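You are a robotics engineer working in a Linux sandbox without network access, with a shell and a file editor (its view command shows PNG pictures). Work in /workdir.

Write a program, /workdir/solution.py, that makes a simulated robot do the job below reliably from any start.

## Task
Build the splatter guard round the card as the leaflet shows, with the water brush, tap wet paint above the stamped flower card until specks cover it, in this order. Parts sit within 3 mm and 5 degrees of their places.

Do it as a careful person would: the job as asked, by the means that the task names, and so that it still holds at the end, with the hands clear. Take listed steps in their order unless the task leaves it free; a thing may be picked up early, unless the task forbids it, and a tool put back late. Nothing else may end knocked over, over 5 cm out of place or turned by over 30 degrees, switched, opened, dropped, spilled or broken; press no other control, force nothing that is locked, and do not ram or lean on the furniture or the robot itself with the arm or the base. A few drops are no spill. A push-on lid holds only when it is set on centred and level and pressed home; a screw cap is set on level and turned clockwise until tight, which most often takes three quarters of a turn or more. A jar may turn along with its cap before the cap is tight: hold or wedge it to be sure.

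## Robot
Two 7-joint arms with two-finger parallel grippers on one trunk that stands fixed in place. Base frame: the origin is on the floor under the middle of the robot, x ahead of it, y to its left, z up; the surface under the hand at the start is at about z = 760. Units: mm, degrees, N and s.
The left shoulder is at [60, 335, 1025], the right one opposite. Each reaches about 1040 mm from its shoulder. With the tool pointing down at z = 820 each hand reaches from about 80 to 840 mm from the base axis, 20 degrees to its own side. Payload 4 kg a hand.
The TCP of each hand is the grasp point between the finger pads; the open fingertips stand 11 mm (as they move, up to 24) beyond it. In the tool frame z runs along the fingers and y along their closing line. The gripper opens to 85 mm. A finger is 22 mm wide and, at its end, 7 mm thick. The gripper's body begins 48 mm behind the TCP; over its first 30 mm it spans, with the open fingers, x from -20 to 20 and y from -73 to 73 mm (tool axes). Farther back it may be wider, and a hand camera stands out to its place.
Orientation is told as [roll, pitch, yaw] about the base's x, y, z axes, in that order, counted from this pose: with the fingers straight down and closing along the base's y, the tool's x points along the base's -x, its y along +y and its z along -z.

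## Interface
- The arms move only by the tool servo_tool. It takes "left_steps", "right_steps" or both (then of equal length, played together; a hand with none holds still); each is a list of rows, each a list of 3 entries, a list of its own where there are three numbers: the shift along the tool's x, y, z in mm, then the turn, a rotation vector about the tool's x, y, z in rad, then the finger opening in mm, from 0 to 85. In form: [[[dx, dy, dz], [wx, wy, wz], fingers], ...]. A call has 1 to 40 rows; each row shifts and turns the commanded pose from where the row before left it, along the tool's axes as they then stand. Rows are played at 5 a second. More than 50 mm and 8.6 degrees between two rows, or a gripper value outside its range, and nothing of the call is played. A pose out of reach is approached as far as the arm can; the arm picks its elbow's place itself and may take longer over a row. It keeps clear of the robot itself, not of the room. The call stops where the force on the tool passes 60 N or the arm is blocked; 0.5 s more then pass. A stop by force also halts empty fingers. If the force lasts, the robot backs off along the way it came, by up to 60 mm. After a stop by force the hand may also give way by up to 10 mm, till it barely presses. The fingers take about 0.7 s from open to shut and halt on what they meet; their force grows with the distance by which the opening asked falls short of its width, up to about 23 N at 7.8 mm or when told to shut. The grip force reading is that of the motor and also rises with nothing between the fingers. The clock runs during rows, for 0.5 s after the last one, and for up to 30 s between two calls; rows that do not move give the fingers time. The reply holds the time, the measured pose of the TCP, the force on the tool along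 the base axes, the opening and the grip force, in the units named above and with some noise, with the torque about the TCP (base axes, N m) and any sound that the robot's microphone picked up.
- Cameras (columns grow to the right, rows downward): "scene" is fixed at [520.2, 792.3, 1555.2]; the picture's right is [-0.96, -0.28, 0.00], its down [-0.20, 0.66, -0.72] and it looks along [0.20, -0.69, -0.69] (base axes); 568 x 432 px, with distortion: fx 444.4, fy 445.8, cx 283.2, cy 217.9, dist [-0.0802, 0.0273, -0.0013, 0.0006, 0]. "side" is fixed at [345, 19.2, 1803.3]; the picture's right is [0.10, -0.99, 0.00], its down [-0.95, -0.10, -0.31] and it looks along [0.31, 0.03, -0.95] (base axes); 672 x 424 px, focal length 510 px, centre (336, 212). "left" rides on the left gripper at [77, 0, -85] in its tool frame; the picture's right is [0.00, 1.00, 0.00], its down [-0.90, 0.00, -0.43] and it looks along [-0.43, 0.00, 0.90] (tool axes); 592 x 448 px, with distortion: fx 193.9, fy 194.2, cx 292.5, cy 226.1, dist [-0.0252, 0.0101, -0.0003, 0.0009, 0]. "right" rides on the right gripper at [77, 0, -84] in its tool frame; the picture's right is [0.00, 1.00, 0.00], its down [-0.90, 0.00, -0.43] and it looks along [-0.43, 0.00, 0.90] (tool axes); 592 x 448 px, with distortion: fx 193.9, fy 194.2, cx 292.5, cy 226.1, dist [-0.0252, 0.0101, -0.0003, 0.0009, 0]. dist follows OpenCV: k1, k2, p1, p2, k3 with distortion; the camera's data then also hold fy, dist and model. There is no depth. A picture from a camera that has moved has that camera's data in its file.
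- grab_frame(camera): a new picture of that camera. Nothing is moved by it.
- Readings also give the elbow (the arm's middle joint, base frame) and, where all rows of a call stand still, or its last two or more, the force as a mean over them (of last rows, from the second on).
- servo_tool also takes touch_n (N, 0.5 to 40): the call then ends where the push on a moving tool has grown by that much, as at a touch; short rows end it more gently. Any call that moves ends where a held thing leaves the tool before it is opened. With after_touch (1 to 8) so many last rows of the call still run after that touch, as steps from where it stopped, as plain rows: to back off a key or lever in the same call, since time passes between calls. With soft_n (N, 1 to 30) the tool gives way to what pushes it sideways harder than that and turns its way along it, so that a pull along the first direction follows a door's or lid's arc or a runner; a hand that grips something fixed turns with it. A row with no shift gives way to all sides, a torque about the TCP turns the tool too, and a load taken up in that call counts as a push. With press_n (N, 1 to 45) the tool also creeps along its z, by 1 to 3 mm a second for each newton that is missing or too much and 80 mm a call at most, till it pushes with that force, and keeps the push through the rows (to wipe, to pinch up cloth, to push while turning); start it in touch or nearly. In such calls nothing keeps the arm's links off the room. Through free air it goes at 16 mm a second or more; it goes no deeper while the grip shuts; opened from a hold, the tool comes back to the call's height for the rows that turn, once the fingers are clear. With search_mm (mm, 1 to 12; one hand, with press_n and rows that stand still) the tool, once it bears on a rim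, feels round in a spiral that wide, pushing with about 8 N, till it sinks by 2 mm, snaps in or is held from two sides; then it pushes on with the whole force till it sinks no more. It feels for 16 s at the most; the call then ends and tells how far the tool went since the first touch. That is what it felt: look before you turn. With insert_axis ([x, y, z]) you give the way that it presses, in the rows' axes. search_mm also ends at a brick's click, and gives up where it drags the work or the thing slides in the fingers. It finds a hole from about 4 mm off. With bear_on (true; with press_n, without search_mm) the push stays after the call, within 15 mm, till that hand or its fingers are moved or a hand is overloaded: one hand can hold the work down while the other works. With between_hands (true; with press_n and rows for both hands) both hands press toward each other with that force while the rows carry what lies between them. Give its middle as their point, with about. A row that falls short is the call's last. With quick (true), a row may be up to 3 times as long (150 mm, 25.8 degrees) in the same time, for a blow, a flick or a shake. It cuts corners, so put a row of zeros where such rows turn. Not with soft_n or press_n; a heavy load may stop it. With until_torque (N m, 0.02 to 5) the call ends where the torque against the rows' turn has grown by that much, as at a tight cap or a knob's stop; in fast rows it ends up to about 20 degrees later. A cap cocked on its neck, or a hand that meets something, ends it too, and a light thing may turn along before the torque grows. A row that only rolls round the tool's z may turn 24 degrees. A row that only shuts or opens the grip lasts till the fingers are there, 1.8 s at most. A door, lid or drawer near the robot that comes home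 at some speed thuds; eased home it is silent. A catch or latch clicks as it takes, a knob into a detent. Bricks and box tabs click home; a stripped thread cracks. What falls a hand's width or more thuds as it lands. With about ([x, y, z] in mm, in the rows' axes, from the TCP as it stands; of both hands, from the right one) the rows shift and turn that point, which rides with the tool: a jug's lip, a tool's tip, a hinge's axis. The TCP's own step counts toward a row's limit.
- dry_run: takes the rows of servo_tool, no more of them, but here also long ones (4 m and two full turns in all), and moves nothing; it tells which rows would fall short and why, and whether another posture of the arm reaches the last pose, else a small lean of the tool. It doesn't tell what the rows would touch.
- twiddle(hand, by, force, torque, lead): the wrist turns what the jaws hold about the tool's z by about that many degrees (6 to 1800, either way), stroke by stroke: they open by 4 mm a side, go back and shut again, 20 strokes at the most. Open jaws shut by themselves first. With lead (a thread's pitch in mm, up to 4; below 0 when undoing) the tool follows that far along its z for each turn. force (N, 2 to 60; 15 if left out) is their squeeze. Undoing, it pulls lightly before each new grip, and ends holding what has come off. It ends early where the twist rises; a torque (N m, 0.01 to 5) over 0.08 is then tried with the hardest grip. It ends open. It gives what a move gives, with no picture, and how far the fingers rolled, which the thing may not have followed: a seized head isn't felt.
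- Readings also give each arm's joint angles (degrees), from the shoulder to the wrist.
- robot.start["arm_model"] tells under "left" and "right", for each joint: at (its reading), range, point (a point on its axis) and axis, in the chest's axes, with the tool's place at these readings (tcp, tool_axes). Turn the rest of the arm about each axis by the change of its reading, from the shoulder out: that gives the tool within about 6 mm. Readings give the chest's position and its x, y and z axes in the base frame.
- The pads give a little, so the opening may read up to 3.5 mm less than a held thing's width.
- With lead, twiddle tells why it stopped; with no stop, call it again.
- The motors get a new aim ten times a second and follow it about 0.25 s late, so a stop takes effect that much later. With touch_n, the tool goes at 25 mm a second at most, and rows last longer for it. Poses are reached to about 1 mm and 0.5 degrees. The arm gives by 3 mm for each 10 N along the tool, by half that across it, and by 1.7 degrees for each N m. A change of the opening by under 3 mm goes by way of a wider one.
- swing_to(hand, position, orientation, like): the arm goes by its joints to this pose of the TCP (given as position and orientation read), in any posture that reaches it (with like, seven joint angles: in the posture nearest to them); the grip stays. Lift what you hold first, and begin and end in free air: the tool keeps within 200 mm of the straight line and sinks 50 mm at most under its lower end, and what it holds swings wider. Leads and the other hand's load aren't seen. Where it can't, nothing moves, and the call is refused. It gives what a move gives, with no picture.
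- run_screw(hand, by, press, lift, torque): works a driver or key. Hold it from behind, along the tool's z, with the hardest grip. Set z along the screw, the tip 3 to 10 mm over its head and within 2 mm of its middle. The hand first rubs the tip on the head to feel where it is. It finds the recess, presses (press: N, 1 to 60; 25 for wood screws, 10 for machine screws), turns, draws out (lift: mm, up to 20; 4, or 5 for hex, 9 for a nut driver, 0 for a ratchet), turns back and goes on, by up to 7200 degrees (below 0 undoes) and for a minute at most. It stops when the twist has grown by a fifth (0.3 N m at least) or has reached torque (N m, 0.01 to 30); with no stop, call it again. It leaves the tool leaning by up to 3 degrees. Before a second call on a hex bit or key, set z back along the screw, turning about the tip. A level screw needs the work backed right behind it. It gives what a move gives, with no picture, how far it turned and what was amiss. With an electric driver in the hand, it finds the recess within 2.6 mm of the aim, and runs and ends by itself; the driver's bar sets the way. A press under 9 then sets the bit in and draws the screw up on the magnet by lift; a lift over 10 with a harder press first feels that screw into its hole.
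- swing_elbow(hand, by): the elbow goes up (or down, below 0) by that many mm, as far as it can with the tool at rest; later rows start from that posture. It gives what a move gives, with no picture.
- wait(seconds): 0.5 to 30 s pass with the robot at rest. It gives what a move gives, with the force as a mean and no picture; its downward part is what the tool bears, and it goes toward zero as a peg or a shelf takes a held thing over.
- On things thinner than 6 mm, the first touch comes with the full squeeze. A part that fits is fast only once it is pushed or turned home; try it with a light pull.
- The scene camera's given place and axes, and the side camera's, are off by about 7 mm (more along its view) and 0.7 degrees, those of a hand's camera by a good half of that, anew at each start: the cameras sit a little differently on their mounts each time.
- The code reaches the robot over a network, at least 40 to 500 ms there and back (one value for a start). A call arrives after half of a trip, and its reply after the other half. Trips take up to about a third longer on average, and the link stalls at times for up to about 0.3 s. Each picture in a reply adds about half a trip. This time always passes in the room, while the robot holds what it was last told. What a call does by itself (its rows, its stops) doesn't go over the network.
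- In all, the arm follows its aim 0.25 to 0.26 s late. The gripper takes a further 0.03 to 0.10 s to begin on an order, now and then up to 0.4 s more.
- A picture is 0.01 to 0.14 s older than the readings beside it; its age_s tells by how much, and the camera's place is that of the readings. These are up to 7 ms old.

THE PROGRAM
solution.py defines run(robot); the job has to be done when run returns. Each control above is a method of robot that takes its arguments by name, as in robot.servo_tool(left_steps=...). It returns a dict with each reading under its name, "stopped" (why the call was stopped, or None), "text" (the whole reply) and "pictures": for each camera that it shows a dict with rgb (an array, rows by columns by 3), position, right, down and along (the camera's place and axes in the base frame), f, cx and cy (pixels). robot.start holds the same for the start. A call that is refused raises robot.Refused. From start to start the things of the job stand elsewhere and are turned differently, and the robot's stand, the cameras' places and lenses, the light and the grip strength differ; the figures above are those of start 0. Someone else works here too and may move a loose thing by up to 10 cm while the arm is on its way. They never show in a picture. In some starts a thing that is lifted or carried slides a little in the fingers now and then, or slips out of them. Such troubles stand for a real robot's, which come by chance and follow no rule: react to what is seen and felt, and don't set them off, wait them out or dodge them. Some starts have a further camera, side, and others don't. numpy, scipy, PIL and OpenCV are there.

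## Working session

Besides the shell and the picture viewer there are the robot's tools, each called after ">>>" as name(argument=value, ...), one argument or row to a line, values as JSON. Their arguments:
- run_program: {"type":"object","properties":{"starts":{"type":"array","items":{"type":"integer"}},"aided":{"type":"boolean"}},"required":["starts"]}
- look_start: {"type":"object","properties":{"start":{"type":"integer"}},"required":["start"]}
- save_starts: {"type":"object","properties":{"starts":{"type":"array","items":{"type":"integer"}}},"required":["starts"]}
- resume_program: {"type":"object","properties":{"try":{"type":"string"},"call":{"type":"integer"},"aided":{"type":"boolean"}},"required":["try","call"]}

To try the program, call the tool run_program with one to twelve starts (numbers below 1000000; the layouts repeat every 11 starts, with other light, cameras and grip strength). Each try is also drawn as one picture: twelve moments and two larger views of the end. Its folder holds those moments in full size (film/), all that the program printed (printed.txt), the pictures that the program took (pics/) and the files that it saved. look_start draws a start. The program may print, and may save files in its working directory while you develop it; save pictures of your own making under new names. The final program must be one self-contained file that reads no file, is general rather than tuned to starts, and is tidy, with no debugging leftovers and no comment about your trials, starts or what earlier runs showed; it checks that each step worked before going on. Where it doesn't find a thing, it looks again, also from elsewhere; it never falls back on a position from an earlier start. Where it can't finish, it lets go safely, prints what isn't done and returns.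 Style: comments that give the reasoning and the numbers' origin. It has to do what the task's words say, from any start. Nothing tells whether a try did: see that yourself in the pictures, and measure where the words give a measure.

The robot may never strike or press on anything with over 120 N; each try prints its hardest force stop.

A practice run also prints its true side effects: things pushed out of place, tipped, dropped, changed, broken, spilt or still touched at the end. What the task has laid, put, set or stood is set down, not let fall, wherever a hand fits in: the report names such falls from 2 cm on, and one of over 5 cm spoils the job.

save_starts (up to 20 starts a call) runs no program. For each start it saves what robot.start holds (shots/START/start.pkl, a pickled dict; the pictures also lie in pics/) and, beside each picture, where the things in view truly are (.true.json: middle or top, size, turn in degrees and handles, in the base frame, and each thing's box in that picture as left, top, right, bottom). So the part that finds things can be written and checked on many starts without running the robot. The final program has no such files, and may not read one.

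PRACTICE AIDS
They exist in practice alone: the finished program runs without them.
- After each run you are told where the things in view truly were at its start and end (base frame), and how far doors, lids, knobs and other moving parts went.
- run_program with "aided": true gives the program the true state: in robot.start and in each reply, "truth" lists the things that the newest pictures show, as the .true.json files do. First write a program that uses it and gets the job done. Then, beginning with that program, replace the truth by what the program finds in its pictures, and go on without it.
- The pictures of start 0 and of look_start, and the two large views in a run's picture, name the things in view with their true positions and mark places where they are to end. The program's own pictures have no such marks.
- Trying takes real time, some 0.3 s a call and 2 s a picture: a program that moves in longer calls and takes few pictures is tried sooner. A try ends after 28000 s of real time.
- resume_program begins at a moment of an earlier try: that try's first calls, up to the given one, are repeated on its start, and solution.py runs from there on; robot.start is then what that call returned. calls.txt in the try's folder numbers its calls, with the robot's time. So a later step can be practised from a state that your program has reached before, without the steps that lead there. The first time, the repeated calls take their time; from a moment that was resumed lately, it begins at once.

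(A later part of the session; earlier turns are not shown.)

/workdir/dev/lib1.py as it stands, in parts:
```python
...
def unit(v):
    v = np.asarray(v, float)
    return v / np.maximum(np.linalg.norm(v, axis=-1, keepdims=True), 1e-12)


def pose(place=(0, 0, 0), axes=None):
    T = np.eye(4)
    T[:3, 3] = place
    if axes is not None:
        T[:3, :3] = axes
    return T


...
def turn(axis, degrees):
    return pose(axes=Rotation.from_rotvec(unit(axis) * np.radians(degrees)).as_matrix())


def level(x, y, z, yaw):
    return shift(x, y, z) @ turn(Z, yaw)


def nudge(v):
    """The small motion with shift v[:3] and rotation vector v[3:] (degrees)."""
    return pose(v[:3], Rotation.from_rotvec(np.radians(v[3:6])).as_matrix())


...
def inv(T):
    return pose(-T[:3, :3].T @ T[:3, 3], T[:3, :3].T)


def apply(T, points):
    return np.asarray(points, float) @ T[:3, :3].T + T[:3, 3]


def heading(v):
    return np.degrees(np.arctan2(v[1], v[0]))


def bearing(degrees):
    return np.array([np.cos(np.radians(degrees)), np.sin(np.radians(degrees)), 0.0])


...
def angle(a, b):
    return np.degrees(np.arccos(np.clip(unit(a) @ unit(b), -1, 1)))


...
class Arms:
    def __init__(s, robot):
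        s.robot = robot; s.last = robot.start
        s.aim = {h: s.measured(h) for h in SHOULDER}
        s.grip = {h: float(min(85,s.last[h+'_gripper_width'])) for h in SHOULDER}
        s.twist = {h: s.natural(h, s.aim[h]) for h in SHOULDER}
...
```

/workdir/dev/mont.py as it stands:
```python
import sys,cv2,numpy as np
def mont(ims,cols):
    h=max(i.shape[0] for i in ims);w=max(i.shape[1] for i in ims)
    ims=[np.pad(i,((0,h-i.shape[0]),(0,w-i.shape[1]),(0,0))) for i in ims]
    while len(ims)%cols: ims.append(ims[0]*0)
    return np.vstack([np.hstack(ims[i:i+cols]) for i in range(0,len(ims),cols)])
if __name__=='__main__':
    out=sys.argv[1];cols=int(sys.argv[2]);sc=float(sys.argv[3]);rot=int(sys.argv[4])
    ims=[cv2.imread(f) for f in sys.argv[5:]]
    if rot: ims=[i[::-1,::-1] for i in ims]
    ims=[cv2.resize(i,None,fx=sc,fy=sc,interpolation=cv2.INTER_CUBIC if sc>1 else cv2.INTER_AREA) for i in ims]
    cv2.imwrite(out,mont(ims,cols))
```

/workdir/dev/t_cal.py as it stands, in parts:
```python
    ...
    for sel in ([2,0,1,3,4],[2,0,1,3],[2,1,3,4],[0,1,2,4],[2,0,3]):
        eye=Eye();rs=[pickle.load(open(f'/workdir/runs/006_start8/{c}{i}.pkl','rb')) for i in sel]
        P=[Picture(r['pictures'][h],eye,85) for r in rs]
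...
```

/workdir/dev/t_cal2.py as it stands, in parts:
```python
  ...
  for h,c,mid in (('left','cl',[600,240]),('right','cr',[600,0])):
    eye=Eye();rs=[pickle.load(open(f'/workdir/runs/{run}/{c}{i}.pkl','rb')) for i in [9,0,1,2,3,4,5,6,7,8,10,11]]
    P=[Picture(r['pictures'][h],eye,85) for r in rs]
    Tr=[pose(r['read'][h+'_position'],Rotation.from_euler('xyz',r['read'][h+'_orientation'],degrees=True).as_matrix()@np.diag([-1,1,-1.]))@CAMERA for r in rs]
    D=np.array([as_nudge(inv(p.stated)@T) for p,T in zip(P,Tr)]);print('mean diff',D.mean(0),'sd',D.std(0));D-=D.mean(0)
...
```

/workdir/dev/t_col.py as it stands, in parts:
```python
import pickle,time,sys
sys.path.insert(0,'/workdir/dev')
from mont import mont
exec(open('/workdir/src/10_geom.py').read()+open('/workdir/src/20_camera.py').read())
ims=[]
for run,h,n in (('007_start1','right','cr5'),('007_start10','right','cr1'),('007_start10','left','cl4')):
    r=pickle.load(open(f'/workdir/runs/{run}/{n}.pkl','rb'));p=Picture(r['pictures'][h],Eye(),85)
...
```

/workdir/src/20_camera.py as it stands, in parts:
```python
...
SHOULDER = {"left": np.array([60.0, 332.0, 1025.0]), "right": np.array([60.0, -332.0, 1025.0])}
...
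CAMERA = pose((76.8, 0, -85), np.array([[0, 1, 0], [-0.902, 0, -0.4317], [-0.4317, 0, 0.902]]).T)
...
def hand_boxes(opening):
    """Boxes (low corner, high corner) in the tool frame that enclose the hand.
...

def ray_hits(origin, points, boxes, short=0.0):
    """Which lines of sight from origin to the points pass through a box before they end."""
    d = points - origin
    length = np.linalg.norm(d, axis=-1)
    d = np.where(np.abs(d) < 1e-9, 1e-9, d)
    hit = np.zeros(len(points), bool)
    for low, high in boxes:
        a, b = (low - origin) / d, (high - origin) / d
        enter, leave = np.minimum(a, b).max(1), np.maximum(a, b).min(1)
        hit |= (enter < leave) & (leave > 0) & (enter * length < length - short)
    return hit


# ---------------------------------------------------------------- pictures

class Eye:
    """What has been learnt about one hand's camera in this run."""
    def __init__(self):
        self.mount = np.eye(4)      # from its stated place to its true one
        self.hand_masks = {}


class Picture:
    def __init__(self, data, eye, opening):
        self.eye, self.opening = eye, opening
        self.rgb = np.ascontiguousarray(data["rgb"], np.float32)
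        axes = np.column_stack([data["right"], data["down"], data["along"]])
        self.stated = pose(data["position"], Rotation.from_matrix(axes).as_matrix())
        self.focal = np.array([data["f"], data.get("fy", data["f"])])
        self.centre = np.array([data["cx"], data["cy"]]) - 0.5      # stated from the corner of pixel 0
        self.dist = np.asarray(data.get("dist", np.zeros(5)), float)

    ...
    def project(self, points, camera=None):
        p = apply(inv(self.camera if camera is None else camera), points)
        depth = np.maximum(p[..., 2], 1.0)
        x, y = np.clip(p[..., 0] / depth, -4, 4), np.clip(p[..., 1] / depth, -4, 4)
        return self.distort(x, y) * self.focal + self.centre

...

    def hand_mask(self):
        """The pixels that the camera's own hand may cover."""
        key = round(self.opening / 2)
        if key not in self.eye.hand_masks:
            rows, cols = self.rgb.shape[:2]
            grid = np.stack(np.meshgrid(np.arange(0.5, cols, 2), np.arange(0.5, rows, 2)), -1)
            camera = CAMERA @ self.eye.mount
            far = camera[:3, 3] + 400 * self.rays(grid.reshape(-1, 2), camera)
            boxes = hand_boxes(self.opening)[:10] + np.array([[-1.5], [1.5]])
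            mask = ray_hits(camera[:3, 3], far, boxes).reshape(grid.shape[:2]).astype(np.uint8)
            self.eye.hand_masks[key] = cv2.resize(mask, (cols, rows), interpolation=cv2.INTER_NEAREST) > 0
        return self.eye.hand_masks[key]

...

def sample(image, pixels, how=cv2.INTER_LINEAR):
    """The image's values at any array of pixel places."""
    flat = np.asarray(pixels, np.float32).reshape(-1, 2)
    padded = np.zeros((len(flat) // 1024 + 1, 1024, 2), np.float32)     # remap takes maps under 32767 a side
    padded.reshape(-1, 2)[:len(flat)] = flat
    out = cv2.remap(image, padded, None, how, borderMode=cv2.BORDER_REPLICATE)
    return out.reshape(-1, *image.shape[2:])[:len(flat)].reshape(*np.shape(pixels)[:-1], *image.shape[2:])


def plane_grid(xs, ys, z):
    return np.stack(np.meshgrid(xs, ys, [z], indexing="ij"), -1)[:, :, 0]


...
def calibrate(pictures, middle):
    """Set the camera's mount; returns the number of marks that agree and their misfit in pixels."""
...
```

View /workdir/view/a.png

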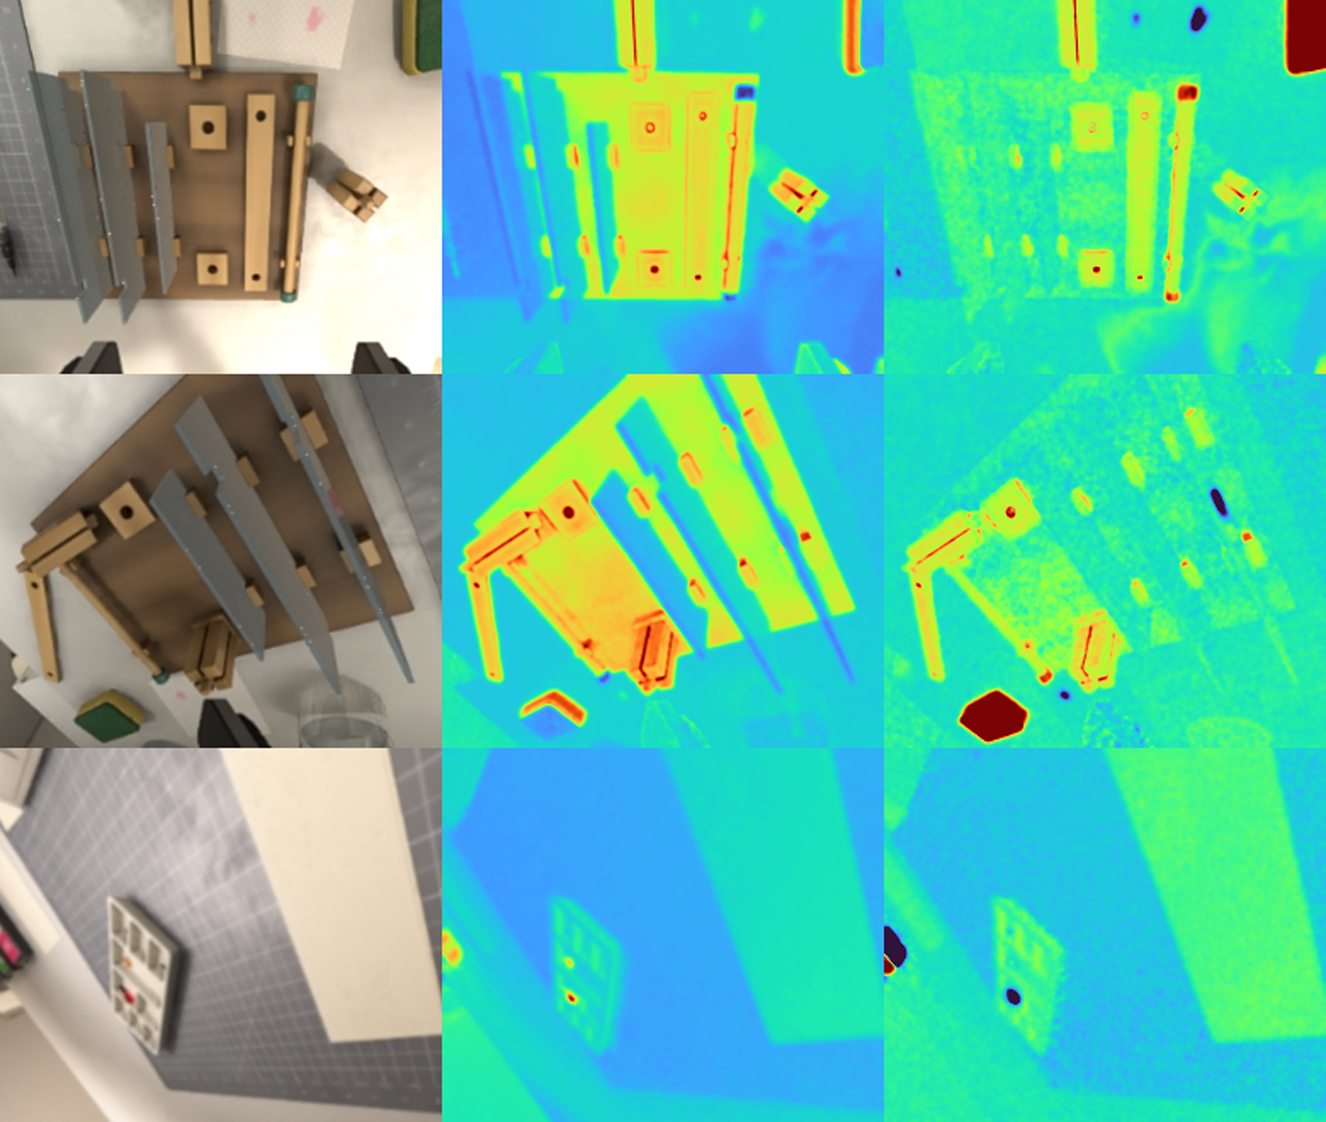

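```bash
cd /workdir; python3 - <<'E'
s=open('src/20_camera.py').read()
old=s[s.index('def ray_hits'):s.index('# ---------------------------------------------------------------- pictures')]
new='''def ray_hits(origin, points, boxes, short=0.0):
    """Which lines of sight from origin to the points enter a box over `short` before they end."""
    d = points - origin
    length = np.linalg.norm(d, axis=-1)
    enter, leave = -np.inf, np.inf
    for k in range(3):
        rate = 1 / np.where(np.abs(d[:, k]) < 1e-9, 1e-9, d[:, k])
        a, b = np.outer(boxes[:, 0, k] - origin[k], rate), np.outer(boxes[:, 1, k] - origin[k], rate)
        enter, leave = np.maximum(enter, np.minimum(a, b)), np.minimum(leave, np.maximum(a, b))
    return ((enter < leave) & (leave > 0) & (enter * length < length - short)).any(0)


'''
s=s.replace(old,new)
s=s.replace('''    def __init__(self, data, eye, opening):
        self.eye, self.opening = eye, opening
        self.rgb = np.ascontiguousarray(data["rgb"], np.float32)
''','''    def __init__(self, data, eye, opening, hands=()):
        self.eye, self.opening = eye, opening
        self.hands = list(hands)        # (pose, boxes) of each hand at that moment: they hide things
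        self.rgb = np.ascontiguousarray(data["rgb"], np.float32)
        self.maps = {}
''')
s=s.replace('''        self.hand_masks = {}

''','''        self.gain = np.ones(3, np.float32)      # undoes its colour cast
        self.hand_masks = {}

    def balance(self, pictures):
        """Table and mat are grey and fill most of these pictures, so their median is the cast."""
        logs = np.concatenate([np.log(p.rgb[::4, ::4].reshape(-1, 3) + 1) for p in pictures])
        logs = logs[(logs.min(1) > np.log(70)) & (logs.max(1) < np.log(235))]
        tint = logs - logs.mean(1, keepdims=True)
        cast = np.median(tint, 0)
        cast = np.median(tint[np.linalg.norm(tint - cast, axis=1) < 0.1], 0)
        self.gain = np.exp(-cast).astype(np.float32)

''',1)
s=s.replace('''    def hand_mask(self):''','''    def map(self, name):
        """A derived image by its name in MAPS, made once."""
        if name not in self.maps:
            self.maps[name] = np.ascontiguousarray(MAPS[name](self), np.float32)
        return self.maps[name]

    def hand_mask(self):''')
s=s.replace('''def sample(image''','''def ramp(value, low, high):
    return np.clip((value - low) / (high - low), 0, 1)


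# Colours are told by log ratios, which shade and exposure hardly change.
# warm (red over blue): wood and board 0.5 to 0.9, card 0.2, table 0, panels about -0.2.
# green (over the mean of red and blue): rail and knobs over 0.2, pink paint far below 0.
MAPS = {
    "balanced": lambda p: p.rgb * p.eye.gain,
    "log": lambda p: np.log(cv2.GaussianBlur(p.map("balanced"), (0, 0), 0.7) + 6),
    "light": lambda p: p.map("log").mean(2),
    "warm": lambda p: p.map("log") @ np.float32([1, 0, -1]),
    "green": lambda p: p.map("log") @ np.float32([-0.5, 1, -0.5]),
    "channels": lambda p: cv2.GaussianBlur(p.map("balanced"), (0, 0), 0.5) @ np.float32(
        [[0.3, 0.9, -0.6], [0.5, 0, 1.2], [0.2, -0.9, -0.6]]),
    "wood": lambda p: ramp(p.map("warm"), 0.25, 0.45) * ramp(p.map("green"), 0.3, 0.2) * ramp(p.map("green"), -0.15, -0.05),
    "teal": lambda p: ramp(p.map("green") - 0.5 * p.map("warm"), 0.2, 0.33) * ramp(p.map("green"), 0.08, 0.14),
    "any": lambda p: np.ones(p.rgb.shape[:2]),
}


def sample(image''')
open('src/20_camera.py','w').write(s)
E
cat > src/30_shape.py <<'E'

# ---------------------------------------------------------------- shapes and their fit to pictures

PLAIN, OUTLINE, DARK = range(3)     # an edge shows anyhow; only as an outline; as the lip of a dark gap


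class Shape:
    """A thing as solid boxes (for clearance and hiding) and points along its edges (for fitting)."""

    def __init__(self, name, colour, spacing):
        self.name, self.colour, self.spacing = name, colour, spacing
        self.boxes = np.zeros((0, 2, 3))
        self.cores = np.zeros((0, 2, 3))        # boxes that lie wholly inside it
        self.edges = np.zeros((0, 13))          # point, direction, normals of the two faces, kind

    def line(self, a, b, face, other, kind=PLAIN):
        """For a DARK edge, `face` is the lit face and `other` looks into the gap."""
        a, b = np.array(a, float), np.array(b, float)
        n = max(2, round(np.linalg.norm(b - a) / self.spacing))
        rows = [np.r_[a + f * (b - a), unit(b - a), face, other, kind] for f in (np.arange(n) + 0.7) / (n + 0.4)]
        self.edges = np.vstack([self.edges, rows])
        return self

    def solid(self, low, high, inset=(0.05, 0.05, 0.05)):
        low, high = np.minimum(low, high), np.maximum(low, high)
        self.boxes = np.concatenate([self.boxes, [[low, high]]])
        self.cores = np.concatenate([self.cores, [[low + inset, high - inset]]])
        return self

    def prism(self, corners, z0, z1, axes=np.eye(3), kind=PLAIN):
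        """The edges of a counter-clockwise polygon drawn out along the third of `axes`."""
        u, v, w = np.array(axes, float)
        ring = [x * u + y * v for x, y in corners]
        normals = [unit(np.cross(b - a, np.cross(u, v))) for a, b in zip(ring, ring[1:] + ring[:1])]
        for i, (a, b) in enumerate(zip(ring, ring[1:] + ring[:1])):
            self.line(a + z1 * w, b + z1 * w, w, normals[i], kind)
            self.line(a + z0 * w, b + z0 * w, -w, normals[i], kind)
            if np.cross(normals[i - 1], normals[i]) @ np.cross(u, v) > 0 and z1 - z0 > 2:
                self.line(a + z0 * w, a + z1 * w, normals[i - 1], normals[i], kind)
        return self

    def block(self, low, high):
        (x0, y0, z0), (x1, y1, z1) = low, high
        return self.solid(low, high).prism([(x0, y0), (x1, y0), (x1, y1), (x0, y1)], z0, z1)

    def rim(self, centre, axis, radius, hole=False, n=12):
        axis = np.array(axis, float)
        u = np.roll(axis, 1)
        for a in np.arange(n) * 2 * np.pi / n:
            out = np.cos(a) * u + np.sin(a) * np.cross(axis, u)
            row = np.r_[centre + radius * out, np.cross(axis, out), axis, -out if hole else out, DARK if hole else PLAIN]
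            self.edges = np.vstack([self.edges, row])
        return self

    def barrel(self, axis, start, end, radius, end_radius=None):
        """A round part on one of the shape's own axes."""
        end_radius = radius if end_radius is None else end_radius
        u, v = np.roll(axis, 1), np.roll(axis, 2)
        for a in np.arange(16) * np.pi / 8:
            left, out, right = (np.cos(b) * u + np.sin(b) * v for b in (a - np.pi / 16, a, a + np.pi / 16))
            self.line(start * axis + radius * out, end * axis + end_radius * out, left, right, OUTLINE)
        wide = max(radius, end_radius)
        inset = (wide - 0.68 * min(radius, end_radius)) * (u + v) + 0.05
        return self.solid(start * axis - wide * (u + v), end * axis + wide * (u + v), inset)

    def square_hole(self, x, y, z, half):
        for u in (X, Y, -X, -Y):
            middle, along = np.array([x, y, z]) + half * u, half * np.cross(Z, u)
            self.line(middle - along, middle, Z, -u, DARK).line(middle, middle + along, Z, -u, DARK)
        return self


def edges_in_view(shape, T, picture, others=()):
    """The rows of shape.edges that the picture can show, and which of them are outline."""
    e = shape.edges
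    origin = apply(inv(T), picture.place)
    toward = unit(origin - e[:, :3])
    first, second = (toward * e[:, 6:9]).sum(1), (toward * e[:, 9:12]).sum(1)
    outline = (first > 0) != (second > 0)
    # A crease beside a face seen almost edge-on melts into the outline next to it.
    crease = np.minimum(first, second) > 0.12
    keep = np.choose(e[:, 12].astype(int), [outline | crease, outline, first > 0.25])
    keep[keep] = ~ray_hits(origin, e[keep, :3], shape.cores, 0.3)
    points = apply(T, e[:, :3])
    at = picture.project(points)
    keep &= (at > 3).all(1) & (at < np.array(picture.rgb.shape[1::-1]) - 4).all(1)
    for U, boxes in [*picture.hands, *others]:
        back = inv(U)
        keep[keep] = ~ray_hits(apply(back, picture.place), apply(back, points[keep]), boxes, 1.0)
    return e[keep], outline[keep] & (e[keep, 12] != DARK)


def find_edges(shape, T, picture, edges, outline, reach):
    """Search across each edge point, `reach` mm either way.

    Gives the offset found (pixels), its weight, and how the offset changes
    as the point moves (pixels per mm).
    """
    points = apply(T, edges[:, :3])
    at = picture.project(points)
    rates = np.stack([picture.project(points + d) - at for d in (X, Y, Z)], -1)
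    dark = edges[:, 12] == DARK
    outward = (edges[:, 9:12] + edges[:, 6:9] * ~dark[:, None]) @ T[:3, :3].T
    along = np.einsum("nij,nj->ni", rates, edges[:, 3:6] @ T[:3, :3].T)
    across = unit(along)[:, ::-1] * [1, -1]
    across *= np.where(np.einsum("ni,nij,nj->n", across, rates, outward) < 0, -1, 1)[:, None]
    rate = np.einsum("ni,nij->nj", across, rates)
    scale = np.linalg.norm(rate, axis=1)
    wide = np.maximum(reach * scale, 1.5)
    limit = np.ceil(min(wide.max(), 25)) + 2
    steps = np.arange(-limit, limit + 0.1, 0.5)
    line = at[:, None] + steps[:, None] * across[:, None]
    profile = sum(sample(picture.map("channels"), line + k * unit(along)[:, None], cv2.INTER_CUBIC) for k in (-1.2, 0, 1.2)) / 3
    slope = (profile[:, 2:] - profile[:, :-2]) / (profile[..., 0].mean(1)[:, None, None] + 25)
    strength = np.where(dark[:, None], np.maximum(-slope[..., 0], 0), np.linalg.norm(slope, axis=2))
    own = sample(picture.map(shape.colour), line)
    before, here, after = strength[:, 2:-4], strength[:, 3:-3], strength[:, 4:-2]
    inner, outer, steps = own[:, :-8], own[:, 8:], steps[4:-4]
    # An edge counts by its contrast, up to a point, and only with the thing's colour on its inner side.
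    worth = ramp(here, 0.012, 0.05) * (0.6 + 0.4 * ramp(here, 0.05, 0.25)) * (here >= before) * (here > after) * inner
    choice = worth * (1 + outline[:, None] * (inner - outer)) * np.exp(-0.8 * (steps / wide[:, None]) ** 2)
    n, best = np.arange(len(at)), (choice * (np.abs(steps) <= wide[:, None])).argmax(1)
    a, b, c = before[n, best], here[n, best], after[n, best]
    offset = steps[best] + np.clip(0.25 * (c - a) / np.maximum(2 * b - a - c, 1e-9), -0.5, 0.5)
    crowding = np.minimum(np.linalg.norm(along, axis=1) * shape.spacing / 2.5, 1)
    return offset, worth[n, best] * (np.abs(offset) <= wide + 0.5), rate, crowding


def fit(shape, T, pictures, freedom, reaches=(5, 3, 1.5, 1), others=(), axes=None):
    """Move the shape from T onto its edges in the pictures.

    `freedom` holds how far T may be off: along three axes (mm) and about them
    (degrees); the base's axes unless others are given. Returns the pose and the
    share of the edge points in view that lie on an edge.
    """
    axes = np.eye(3) if axes is None else axes
    freedom = np.asarray(freedom, float)
    start, v = T, np.zeros(6)
    for reach in reaches:
        found = []
        for picture in pictures:
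            edges, outline = edges_in_view(shape, T, picture, others)
            if len(edges) > 5:
                offset, worth, rate, crowding = find_edges(shape, T, picture, edges, outline, reach)
                lever = np.radians(np.cross(edges[:, :3] @ T[:3, :3].T, rate))
                found.append(np.column_stack([offset, worth, crowding, rate @ axes, lever @ axes]))
        if not found:
            return start, 0.0
        found = np.vstack(found)
        offset, worth, crowding, J = found[:, 0], found[:, 1], found[:, 2], found[:, 3:] * freedom
        wide = np.maximum(reach * np.linalg.norm(found[:, 3:6], axis=1), 1.5)
        step = np.zeros(6)
        for tight in (1.0, 0.6, 0.4, 0.3, 0.3):
            weight = 2 * worth * crowding / (1 + ((offset - J @ step) / (tight * wide)) ** 2) ** 2
            step = np.linalg.solve(J.T @ (J * weight[:, None]) + np.eye(6), J.T @ (weight * offset) - v)
        v += step
        move = nudge(np.r_[axes @ (v * freedom)[:3], axes @ (v * freedom)[3:]])
        T = pose(start[:3, 3] + move[:3, 3], move[:3, :3] @ start[:3, :3])
    on_edge = ramp(worth, 0.05, 0.4) * ramp(np.abs(offset - J @ step), 1.3, 0.7)
    return T, float(on_edge @ crowding / max(crowding.sum(), 12))

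E
cat > dev/common.py <<'E'
import pickle,time,sys,glob,os
sys.path.insert(0,'/workdir/dev')
from mont import mont
for _f in sorted(glob.glob('/workdir/src/[1-8]*.py')): exec(compile(open(_f).read(),_f,'exec'))
np.set_printoptions(precision=2,suppress=True,linewidth=170)
def readpose(r,h): return pose(r[h+'_position'],Rotation.from_euler('xyz',r[h+'_orientation'],degrees=True).as_matrix()@np.diag([-1,1,-1.]))
def oldpic(f,eye):
    r=pickle.load(open(f,'rb'));h=list(r['pictures'])[0]
    if 'read' in r: return Picture(r['pictures'][h],eye,r['read'][h+'_gripper_width'],[(readpose(r['read'],k),hand_boxes(r['read'][k+'_gripper_width'])[:(10 if k==h else 99)]) for k in SHOULDER])
    p=Picture(r['pictures'][h],eye,85);p.hands=[(p.stated@inv(CAMERA),hand_boxes(85)[:10])];return p
def draw(p,items,size=360,others=(),pad=12,centre=None,half=None):
    q=np.vstack([p.project(apply(T,s.edges[:,:3])) for s,T in items])
    q=np.clip(q,0,[591,447]);c=(q.min(0)+q.max(0))/2;r=(q.max(0)-q.min(0)).max()/2+pad
    if centre is not None: c=p.project(np.array(centre,float));r=half
    k=size/(2*r);M=np.array([[k,0,-(c[0]-r)*k],[0,k,-(c[1]-r)*k]])
    im=cv2.warpAffine(np.clip(p.map('balanced'),0,255).astype(np.uint8)[...,::-1].copy(),M,(size,size),flags=cv2.INTER_CUBIC)
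    for s,T in items:
        e,o=edges_in_view(s,T,p,others)
        for a,kind in zip(p.project(apply(T,e[:,:3]))@M[:,:2].T+M[:,2],e[:,12]): cv2.circle(im,(int(a[0]*8),int(a[1]*8)),7,(0,0,255) if kind!=2 else (0,255,0),-1,cv2.LINE_AA,3)
    return im
E
cat > dev/t_dim.py <<'E'
exec(open('/workdir/dev/common.py').read())
def load(run,h,mid,n,extra=()):
    eye=Eye();c='c'+h[0];order=[9,0,1,2,3,4,5,6,7,8,10,11] if n==12 else [2,0,1,3,4]
    P=[oldpic(f'/workdir/runs/{run}/{c}{i}.pkl',eye) for i in order];eye.balance(P);calibrate(P,mid)
    return P+[oldpic(f'/workdir/runs/{e}.pkl',eye) for e in extra]
if not os.path.exists('/tmp/sets.pkl'):
    S=dict(R8=load('006_start8','right',[600,0],5,[f'003_start8/b{i}' for i in range(5)]),L8=load('006_start8','left',[600,260],5,[f'003_start8/{n}' for n in 'rail0 card0 brush0 pan0 pan1 pan2 pal0 pal1'.split()]+[f'002_start8/leaf{i}' for i in (4,5,6)]),R1=load('007_start1','right',[600,0],12),L1=load('007_start1','left',[600,240],12),R10=load('007_start10','right',[600,0],12),L10=load('007_start10','left',[600,240],12))
    pickle.dump(S,open('/tmp/sets.pkl','wb'))
S=pickle.load(open('/tmp/sets.pkl','rb'))
def dims(make,d,cases,fixed=(),its=5,sig=1.5):
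    """cases: (T,pictures,freedom); per-view small shift allowed"""
    names=list(d);x=np.array([d[k] for k in names],float);cases=[list(c) for c in cases]
    for it in range(its):
        sh=make(**dict(zip(names,x)));H=np.eye(len(x))/sig**2;g=np.zeros(len(x));sc=[]
        dE=[]
        for k in range(len(x)):
            y=x.copy();y[k]+=1e-6;dE.append((make(**dict(zip(names,y))).edges[:,:3]-sh.edges[:,:3])/1e-6*(names[k] not in fixed))
        dE=np.stack(dE,-1);key={tuple(r):i for i,r in enumerate(sh.edges)}
        for c in cases:
            c[0],s=fit(sh,c[0],c[1],c[2],(4,2,1.5,1) if it==0 else (1.5,1));sc.append(s)
            for p in c[1]:
                T,s=fit(sh,c[0],[p],[.15,.15,.15,0,0,0],(1.5,1))
                e,o=edges_in_view(sh,T,p)
                if len(e)<6 or s<.3:continue
                off,w,rate,cr=find_edges(sh,T,p,e,o,2 if it<2 else 1)
                J=np.einsum('ni,nik->nk',rate@T[:3,:3],dE[[key[tuple(r)] for r in e]]);w=w*cr/(1+(off/(1.5 if it<2 else .7))**2)**2*4
                H+=J.T@(J*w[:,None]);g+=J.T@(w*off)
        x+=np.linalg.solve(H,g)
    print({k:f'{v:.2f}±{s:.2f}' for k,v,s in zip(names,x,np.sqrt(np.diag(np.linalg.inv(H))))},np.round(sc,2))
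    for c in cases: print('   ',c[0][:3,3],round(heading(c[0][:3,0]),2),round(angle(c[0][:3,2],Z),1))
    return make(**dict(zip(names,x))),cases
def post(h=14,g=2.3,core=6,z0=-30,z1=30,t=5,tl=10,pr=4,pl=9):
    s=Shape('post','wood',4)
    for k in range(4):
        u,v=bearing(90*k).round(),bearing(90*k+90).round()
        s.solid(g*(u+v)+z0*Z,h*(u+v)+z1*Z)
        s.line(h*(u+v)+z0*Z,h*(u+v)+z1*Z,u,v)
        for a,b in((u,v),(v,u)):
            s.line(h*a+g*b+z0*Z,h*a+g*b+z1*Z,a,-b,DARK)
            for z,n in((z0,-Z),(z1,Z)):
                s.line(h*a+g*b+z*Z,h*(a+b)+z*Z,n,a)
                s.line(core*a+g*b+z*Z,h*a+g*b+z*Z,n,-b,DARK)
    s.solid((-core,-core,z0),(core,core,z1)).block((-t,-t,z0-tl),(t,t,z0+3)).barrel(Z,z1+2,z1+pl,pr)
    return s
def rail(l=97,w=14,h=14,s=81,q=5.5):
    return Shape('rail','teal',6).block((-w,-l,-h),(w,l,0)).square_hole(0,s,0,q).square_hole(0,-s,0,q)
def brace(l=97,w=12,h=10,s=81,r=4.7):
    return Shape('b','wood',6).block((-l,-w,-h/2),(l,w,h/2)).rim([s,0,h/2],Z,r,True).rim([-s,0,h/2],Z,r,True)
def rod(l=104,k=91,r=6,kr=9):
    return Shape('r','any',6).barrel(X,-k,k,r).barrel(X,k,l,kr).barrel(X,-l,-k,kr).rim(l*X,X,kr).rim(-l*X,-X,kr).rim(k*X,-X,kr).rim(-k*X,X,kr)
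def longp(a=-104,b=104,h=73,n0=-82,n1=-68,nd=14,cx=96,cz=14,t=1.5):
    return Shape('l','any',5).prism([(a,0),(cx,0),(cx,cz),(b,cz),(b,h),(n1,h),(n1,h-nd),(n0,h-nd),(n0,h),(a,h)],-t,t,(X,Z,Y)).solid((a,-t,0),(cx,t,h-nd))
if __name__=='__main__':
    import inspect
    D=lambda f:{k:v.default for k,v in inspect.signature(f).parameters.items()}
    F=[3,3,1,0,0,3];ims=[]
    sh,c=dims(post,D(post),[(level(669,-153,809,10),S['R8'],F),(level(607,-244,800,145),S['R1'],F),(level(741,-101,774,5)@turn(Y,90),S['R1'],[3,3,1,0,0,3]),(level(520,-169,794,9)@turn(X,67),S['R8'],[3,3,3,5,5,5])])
    ims+=[draw(S['R8'][6],[(sh,c[0][0])]),draw(S['R8'][8],[(sh,c[0][0])]),draw(S['R8'][7],[(sh,c[3][0])])]
    sh,c=dims(rail,D(rail),[(level(776,279,777,0),S['L8'],F),(level(776,279,777,0),S['L1'],F),(level(776,229,777,0),S['L10'],F)])
    sh,c=dims(brace,D(brace),[(level(536,-299,765,-6),S['R8'],F),(level(591,-158,774,0),S['R1'],F),(level(583,-355,765,-42),S['R10'],F)])
    sh,c=dims(rod,D(rod),[(level(579,-199,786,-2),S['R8'],F),(level(591,-193,786,0),S['R1'],F)])
    ims+=[draw(S['R8'][5],[(sh,c[0][0])])]
    sh,c=dims(longp,D(longp),[(level(590,1,769,-2),S['L8'][8:11],[2,1,.5,0,0,1]),(level(596,8,769,0),S['R1'],[2,2,.3,1,0,1]),(level(591,-35,769,0),S['R10'],[2,2,.3,1,0,1])])
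    ims+=[draw(S['L8'][10],[(sh,c[0][0])],centre=[520,0,815],half=70),draw(S['L8'][9],[(sh,c[0][0])],centre=[670,0,795],half=60)]
    cv2.imwrite('/workdir/view/a.png',mont(ims,3))
E
time python3 dev/t_dim.py
```

```text
Traceback (most recent call last):
  File "/workdir/dev/t_dim.py", line 57, in <module>
    sh,c=dims(post,D(post),[(level(669,-153,809,10),S['R8'],F),(level(607,-244,800,145),S['R1'],F),(level(741,-101,774,5)@turn(Y,90),S['R1'],[3,3,1,0,0,3]),(level(520,-169,794,9)@turn(X,67),S['R8'],[3,3,3,5,5,5])])
         ~~~~^^^^^^^^^^^^^^^^^^^^^^^^^^^^^^^^^^^^^^^^^^^^^^^^^^^^^^^^^^^^^^^^^^^^^^^^^^^^^^^^^^^^^^^^^^^^^^^^^^^^^^^^^^^^^^^^^^^^^^^^^^^^^^^^^^^^^^^^^^^^^^^^^^^^^^^^^^^^^^^^^^^^^^^^^^^^^^^^^^^^^^^^^^^^^^^^^^^^^^^^^
  File "/workdir/dev/t_dim.py", line 17, in dims
    y=x.copy();y[k]+=1e-6;dE.append((make(**dict(zip(names,y))).edges[:,:3]-sh.edges[:,:3])/1e-6*(names[k] not in fixed))
                                     ~~~~~~~~~~~~~~~~~~~~~~~~~~~~~~~~~~~~~~^~~~~~~~~~~~~~~
ValueError: operands could not be broadcast together with shapes (328,3) (320,3) 

real	0m13.:00s
user	0m14.502s
sys	0m1.564s
```

View /workdir/view/a.png

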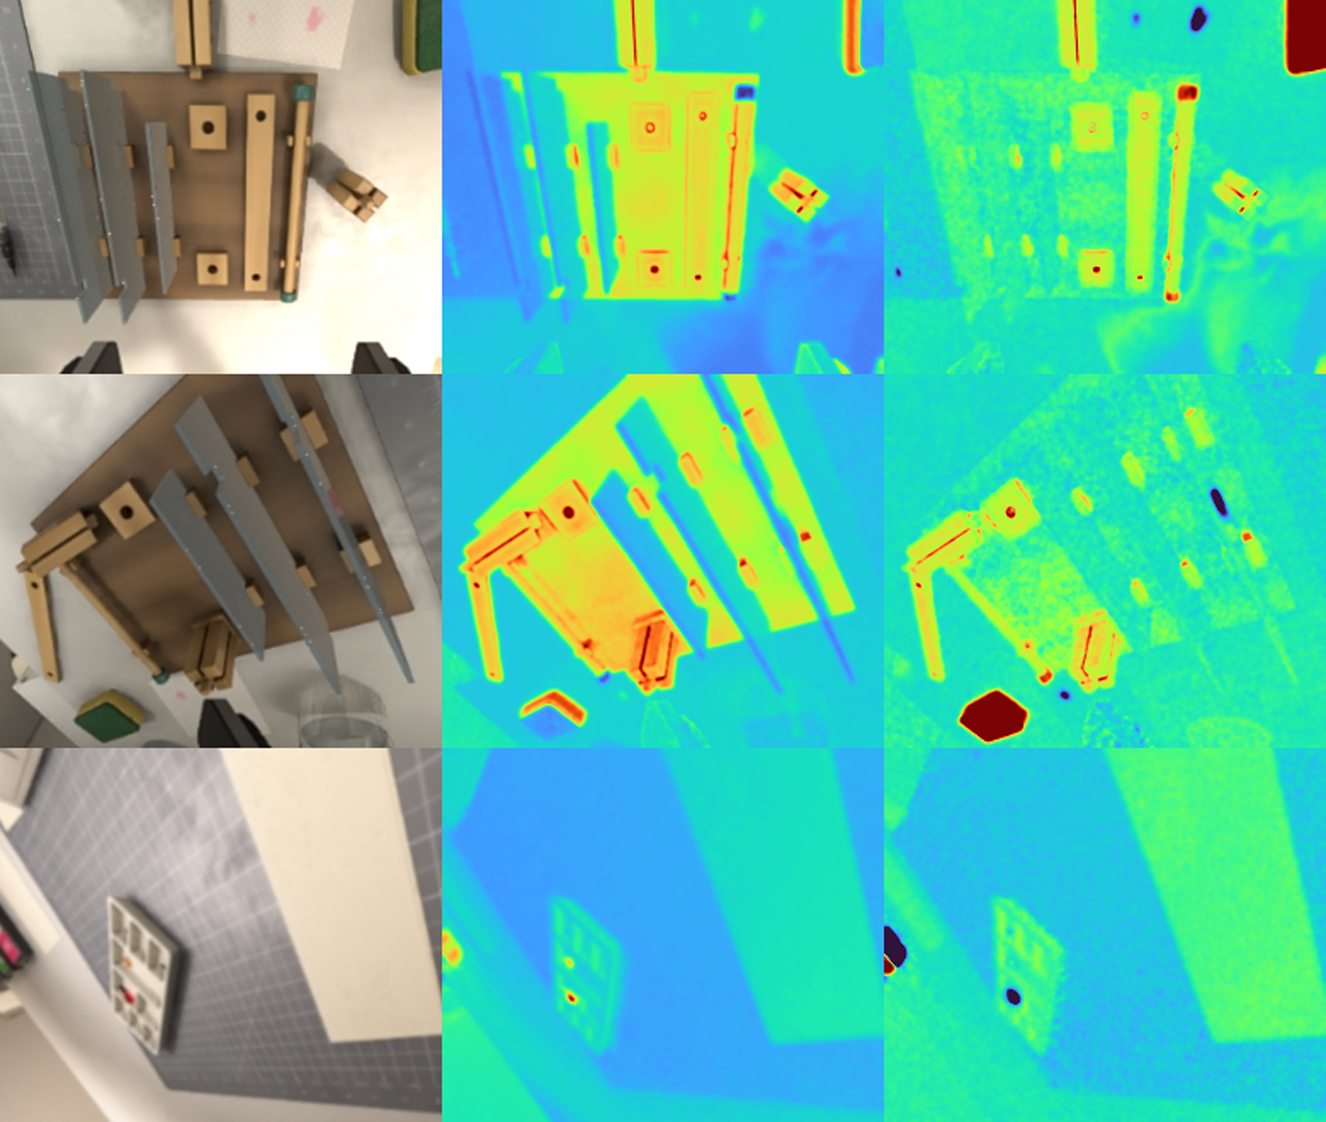

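```bash
cd /workdir; rm -f view/a.png; sed -i 's|n = max(2, round(np.linalg.norm(b - a) / self.spacing))|n = max(2, int(np.linalg.norm(b - a) / self.spacing + 0.43))|' src/30_shape.py; python3 dev/t_dim.py
```

```text
{'h': '13.91±0.01', 'g': '1.78±0.02', 'core': '6.00±1.50', 'z0': '-29.43±0.05', 'z1': '29.56±0.04', 't': '4.89±0.06', 'tl': '10.25±0.11', 'pr': '4.02±0.07', 'pl': '9.00±1.50'} [0.91 0.87 0.82 0.93]
    [ 668.29 -151.86  809.59] 9.56 0.0
    [ 607.25 -243.97  800.41] 145.53 0.0
    [ 739.24 -100.88  775.01] 0.41 90.0
    [ 519.95 -166.5   795.17] 9.14 66.9
{'l': '96.90±0.05', 'w': '14.05±0.02', 'h': '13.19±0.04', 's': '80.14±0.04', 'q': '5.06±0.03'} [0.7  0.79 0.73]
    [776.45 279.15 776.32] -0.35 0.0
    [775.97 279.3  776.04] -0.01 0.0
    [775.76 228.36 775.91] -0.11 0.0
{'l': '96.86±0.06', 'w': '11.92±0.02', 'h': '9.82±0.06', 's': '80.02±0.05', 'r': '4.25±0.03'} [0.78 0.89 0.84]
    [ 535.16 -297.94  765.23] -5.92 0.0
    [ 591.09 -157.29  775.35] -0.25 0.0
    [ 582.27 -356.19  766.34] -41.87 0.0
{'l': '103.24±0.06', 'k': '91.48±0.08', 'r': '4.88±0.02', 'kr': '8.66±0.04'} [0.82 0.88]
    [ 578.66 -197.35  786.95] -1.9 0.0
    [ 590.89 -192.75  787.3 ] -0.23 0.0
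{'a': '-103.92±0.05', 'b': '104.03±0.05', 'h': '72.93±0.03', 'n0': '-81.86±0.22', 'n1': '-67.95±0.16', 'nd': '13.35±0.25', 'cx': '95.95±0.14', 'cz': '15.19±0.22', 't': '1.47±0.01'} [0.6  0.71 0.75]
    [589.66   1.28 768.39] -2.18 0.0
    [595.91   7.98 770.26] -0.25 0.2
    [590.79 -35.71 770.2 ] -0.08 0.1
```

View /workdir/view/a.png

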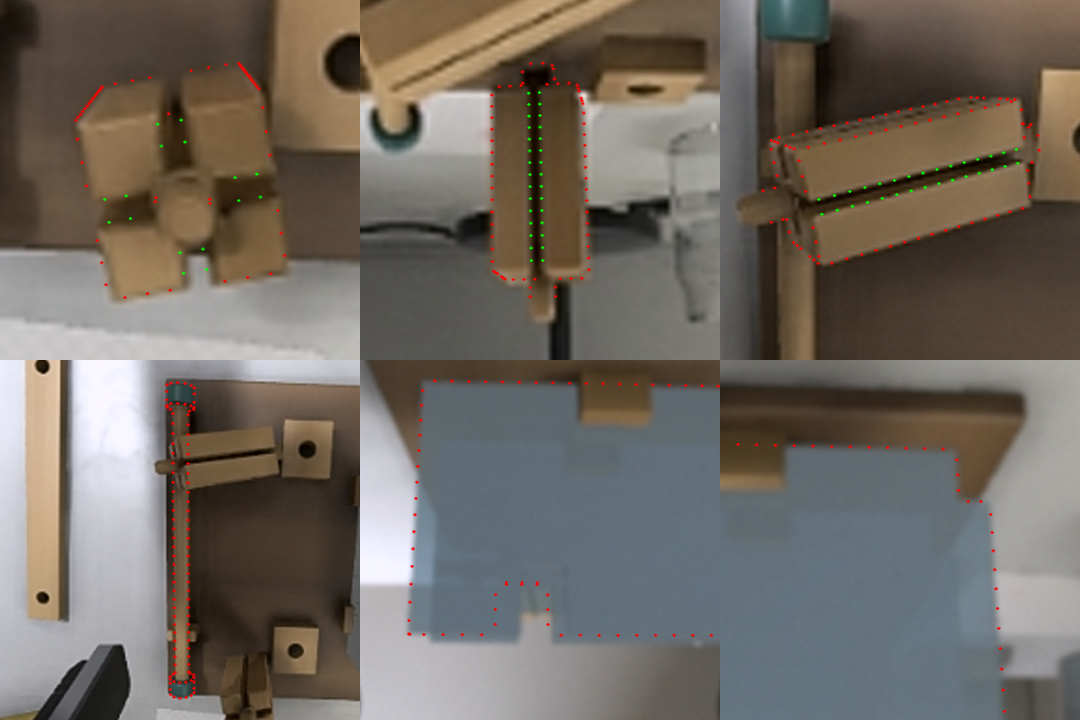

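```bash
cd /workdir; rm -f view/a.png; cat > dev/t_z.py <<'E'
__name__='x'
exec(open('/workdir/dev/t_dim.py').read())
sh=post(g=1.8)
ims=[]
T=level(668.3,-151.9,809.6,9.6);T2=level(519.95,-166.5,795.17,9.1)@turn(X,67)
for p,c,h in ((S['R8'][6],apply(T,[0,0,30]),30),(S['R8'][7],apply(T2,[0,0,30]),26),(S['R8'][8],apply(T2,[0,0,30]),26),(S['R8'][9],apply(T2,[0,0,-30]),24),(S['L8'][13],[776,199,777],26),(S['L8'][5],[776,199,777],20)):
    e=Shape('','any',5).line([0,0,0],[0,0,1],X,Y)
    im=draw(p,[(e,np.eye(4))],300,centre=c,half=h);ims.append(np.clip(im*(230/np.percentile(im,90)),0,255).astype(np.uint8))
cv2.imwrite('/workdir/view/a.png',mont(ims,3))
for k,run,h,order,T,sh in (('R8','006_start8','right',[2,0,1,3,4],level(536,-299,765,-6),brace(s=80,r=4.25)),('R1','007_start1','right',[9,0,1,2,3,4,5,6,7,8,10,11],level(591,-158,774,0),brace(s=80,r=4.25)),('R10','007_start10','right',[9,0,1,2,3,4,5,6,7,8,10,11],level(583,-355,765,-42),brace(s=80,r=4.25)),('L10','007_start10','left',[9,0,1,2,3,4,5,6,7,8,10,11],level(776,229,777,0),rail(s=80,q=5.1)),('L1','007_start1','left',[9,0,1,2,3,4,5,6,7,8,10,11],level(776,279,777,0),rail(s=80,q=5.1))):
    P=S[k][:len(order)];d=[]
    a=fit(sh,T,P,[3,3,3,0,0,3])
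    for p,i in zip(P,order):
        r=pickle.load(open(f'/workdir/runs/{run}/c{h[0]}{i}.pkl','rb'));n=readpose(r['read'],h)@CAMERA;d.append(p.stated[:3,3]-n[:3,3]);p.stated=n
    c=calibrate(P,[600,0] if h=='right' else [600,240]);b=fit(sh,T,P,[3,3,3,0,0,3])
    print(k,'stated',a[0][:3,3]-T[:3,3],round(a[1],2),'reading',b[0][:3,3]-T[:3,3],round(b[1],2),c,'world diff',np.mean(d,0),np.std(d,0))
E
python3 dev/t_z.py
```

```text
R8 stated [-0.93  0.99 -0.04] 0.81 reading [-2.41  5.88  0.09] 0.65 (145, 0.18596845677809523) world diff [0.02 0.63 1.06] [0.25 0.11 0.17]
R1 stated [0.09 0.7  1.16] 0.89 reading [-0.18  0.4  -0.13] 0.89 (69, 0.42456377102892245) world diff [ 0.82 -0.01  1.1 ] [0.17 0.23 0.13]
R10 stated [-0.73 -1.27  1.2 ] 0.84 reading [-0.52 -0.07 -0.56] 0.84 (112, 0.3608412945291906) world diff [ 0.05 -0.63  1.06] [0.3  0.32 0.14]
L10 stated [-0.3  -0.63 -1.04] 0.72 reading [-0.05  0.11 -0.82] 0.72 (280, 0.3464525403522124) world diff [ 0.06 -0.1  -0.5 ] [0.14 0.26 0.13]
L1 stated [-0.08  0.3  -0.86] 0.79 reading [ 0.15 -0.12 -0.35] 0.78 (296, 0.2795884330579365) world diff [ 0.16 -0.02 -0.52] [0.22 0.22 0.16]
```

View /workdir/view/a.png

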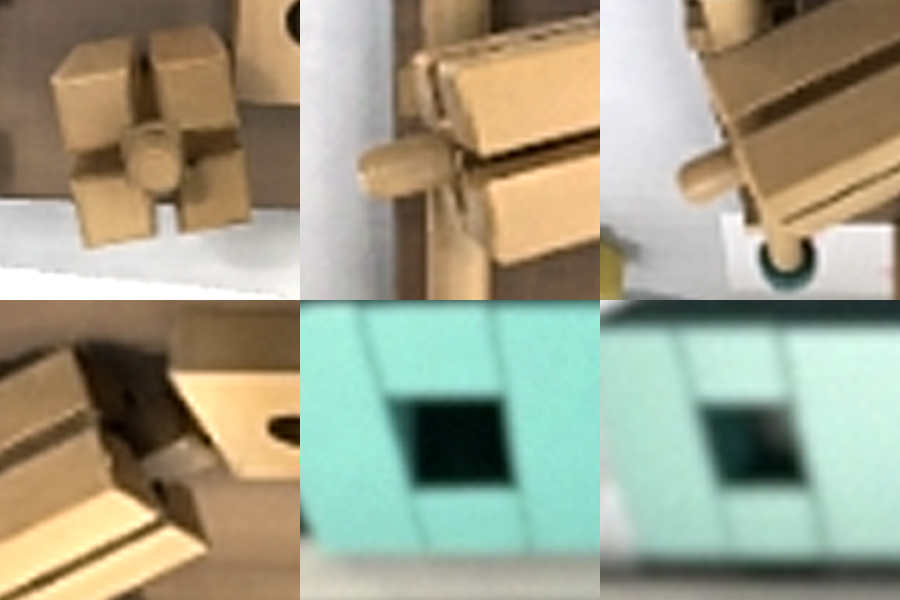

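```bash
cd /workdir; rm -f view/a.png; cat > dev/t_dim2.py <<'E'
__name__='x'
exec(open('/workdir/dev/t_dim.py').read())
import inspect
D=lambda f:{k:v.default for k,v in inspect.signature(f).parameters.items()}
def board(l=115,hx=70,hy=-18,hw=16,hh=12,hr=6,rx=45,rl=10,rw=8,rh=14,cx=60,cl=5,cw=12):
    s=Shape('b','wood',5).block((-l,-l,-9),(l,l,0))
    for k in(1,-1):
        s.block((k*hx-hw,hy-hw,0),(k*hx+hw,hy+hw,hh)).rim([k*hx,hy,hh],Z,hr,True)
        for y in (100,62,24): s.block((k*rx-rl,y+2,0),(k*rx+rl,y+rw,rh)).block((k*rx-rl,y-rw,0),(k*rx+rl,y-2,rh))
        s.block((k*cx-cl,-100.5-cw,0),(k*cx+cl,-100.5+cw,18))
    return s
def jar(r=30,z=82,r2=35): return Shape('j','any',5).rim([0,0,z],Z,r,n=36).barrel(Z,5,60,r2)
F=[3,3,1,0,0,3];ims=[]
sh,c=dims(board,D(board),[(level(582,-99,769,-2),S['R8'],F),(level(591,-92,769,0),S['R1'],F)],its=7)
ims.append(draw(S['R8'][5],[(sh,c[0][0])],400))
def jar(r=30,z=82): return Shape('j','any',5).rim([0,0,z],Z,r,n=36)
sh,c=dims(jar,D(jar),[(level(800,-50,760,0),S['R1']+S['L1'],[1,1,0,0,0,0])],fixed=['z'])
ims.append(draw(S['R1'][0],[(sh,c[0][0])],400,pad=40))
def ortho(p,T,w,h,k):
    g=plane_grid(np.arange(-h/2,h/2,1/k),np.arange(-w/2,w/2,1/k),0)[...,[1,0,2]]*[1,-1,1]
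    im=np.clip(sample(p.map('balanced'),p.project(apply(T,g)),cv2.INTER_CUBIC)*1.25,0,255).astype(np.uint8)[...,::-1].copy()
    for v in range(-100,101,10):
        x=int((v+w/2)*k);cv2.line(im,(x,0),(x,8),(0,255,255));cv2.putText(im,str(v),(x-8,20),0,.33,(0,255,255))
        y=int((h/2-v)*k);cv2.line(im,(0,y),(8,y),(0,255,255));cv2.putText(im,str(v),(10,y+3),0,.33,(0,255,255))
    return im
o=[ortho(S['L8'][11],level(620,535,768,-55),200,100,4),ortho(S['L8'][7],level(585,116,769.5,180),200,40,4)]
cv2.imwrite('/workdir/view/a.png',np.vstack([np.hstack(ims)]+o))
E
python3 dev/t_dim2.py; python3 - <<'E'
import pickle,glob
d={}
for f in glob.glob('/workdir/runs/00[236]_start8/*.pkl'):
    for t in pickle.load(open(f,'rb')).get('truth',[]): d[t['name']]=t
for k,t in d.items():
    if not any(w in k for w in('post','panel','brace','rod','card','rail')): print(k,t['centre'],t.get('size'),t.get('yaw'),t.get('pivot',''),t.get('axis',''))
E
```

```text
{'l': '114.66±0.02', 'hx': '69.90±0.04', 'hy': '-17.93±0.03', 'hw': '15.97±0.03', 'hh': '12.51±0.07', 'hr': '5.36±0.03', 'rx': '44.96±0.04', 'rl': '9.71±0.04', 'rw': '8.75±0.03', 'rh': '14.26±0.07', 'cx': '60.09±0.05', 'cl': '3.77±0.05', 'cw': '10.29±0.06'} [0.47 0.49]
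    [582.59 -97.36 769.61] -2.21 0.0
    [591.31 -92.05 769.83] -0.23 0.0
{'r': '29.63±0.06', 'z': '82.00±1.50'} [0.87]
    [800.08 -50.13 760.  ] 0.0 0.0
water brush [610.0, 116.0, 770.0] [13.0, 13.0, 103.0] 90.0  
splatter guard leaflet [884.0, 360.0, 902.0] [420.0, 170.0, 277.0] -90.0  
cutting mat [701.0, 350.0, 761.0] [610.0, 457.0, 3.0] -90.0  
porcelain palette [620.0, 535.0, 771.0] [171.0, 81.0, 16.0] -55.0  
paper offcut [856.0, 605.0, 763.0] None None  
pencil [976.0, 520.0, 764.0] [172.0, 8.0, 8.0] -87.0  
heat tool switch [995.0, 252.0, 815.0] None None  [0.0, 1.0, 0.0]
craft heat tool [995.0, 250.0, 786.0] [210.0, 50.0, 52.0] -90.0  
black lamp head [905.0, 42.0, 1188.0] None None [961.0, -22.0, 1185.0] [0.75, 0.66, 0.0]
brush cover [856.0, 94.0, 771.0] [16.0, 16.0, 44.0] 20.0  
water brush head [540.0, 116.0, 770.0] [13.0, 13.0, 50.0] 90.0  
eraser [1015.0, 520.0, 766.0] [62.0, 22.0, 12.0] -98.0  
white lamp head [797.0, 734.0, 1188.0] None None [870.0, 778.0, 1185.0] [-0.43, 0.9, 0.0]
small project board [582.0, -99.0, 773.0] [230.0, 230.0, 27.0] -92.0  
sponge [745.0, -325.0, 776.0] None None  
paper towel [775.0, -180.0, 760.0] None None  
pink ink pad lid [762.0, 845.0, 774.0] [66.0, 92.0, 11.0] -87.0  
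rinse jar [800.0, -50.0, 801.0] [70.0, 70.0, 82.0] -90.0  
water brush tuft [509.0, 116.0, 770.0] None None [515.0, 116.0, 770.0] [0.0, -0.1, -0.99]
spare water brush [948.0, 9.0, 767.0] [13.0, 13.0, 103.0] 2.0  
heat tool plug [1141.0, 550.0, 910.0] [36.0, 40.0, 43.0] -90.0  
water jug [890.0, -310.0, 832.0] [173.0, 120.0, 145.0] -30.0  
spare water brush head [951.0, -60.0, 767.0] [13.0, 13.0, 50.0] 2.0  
```

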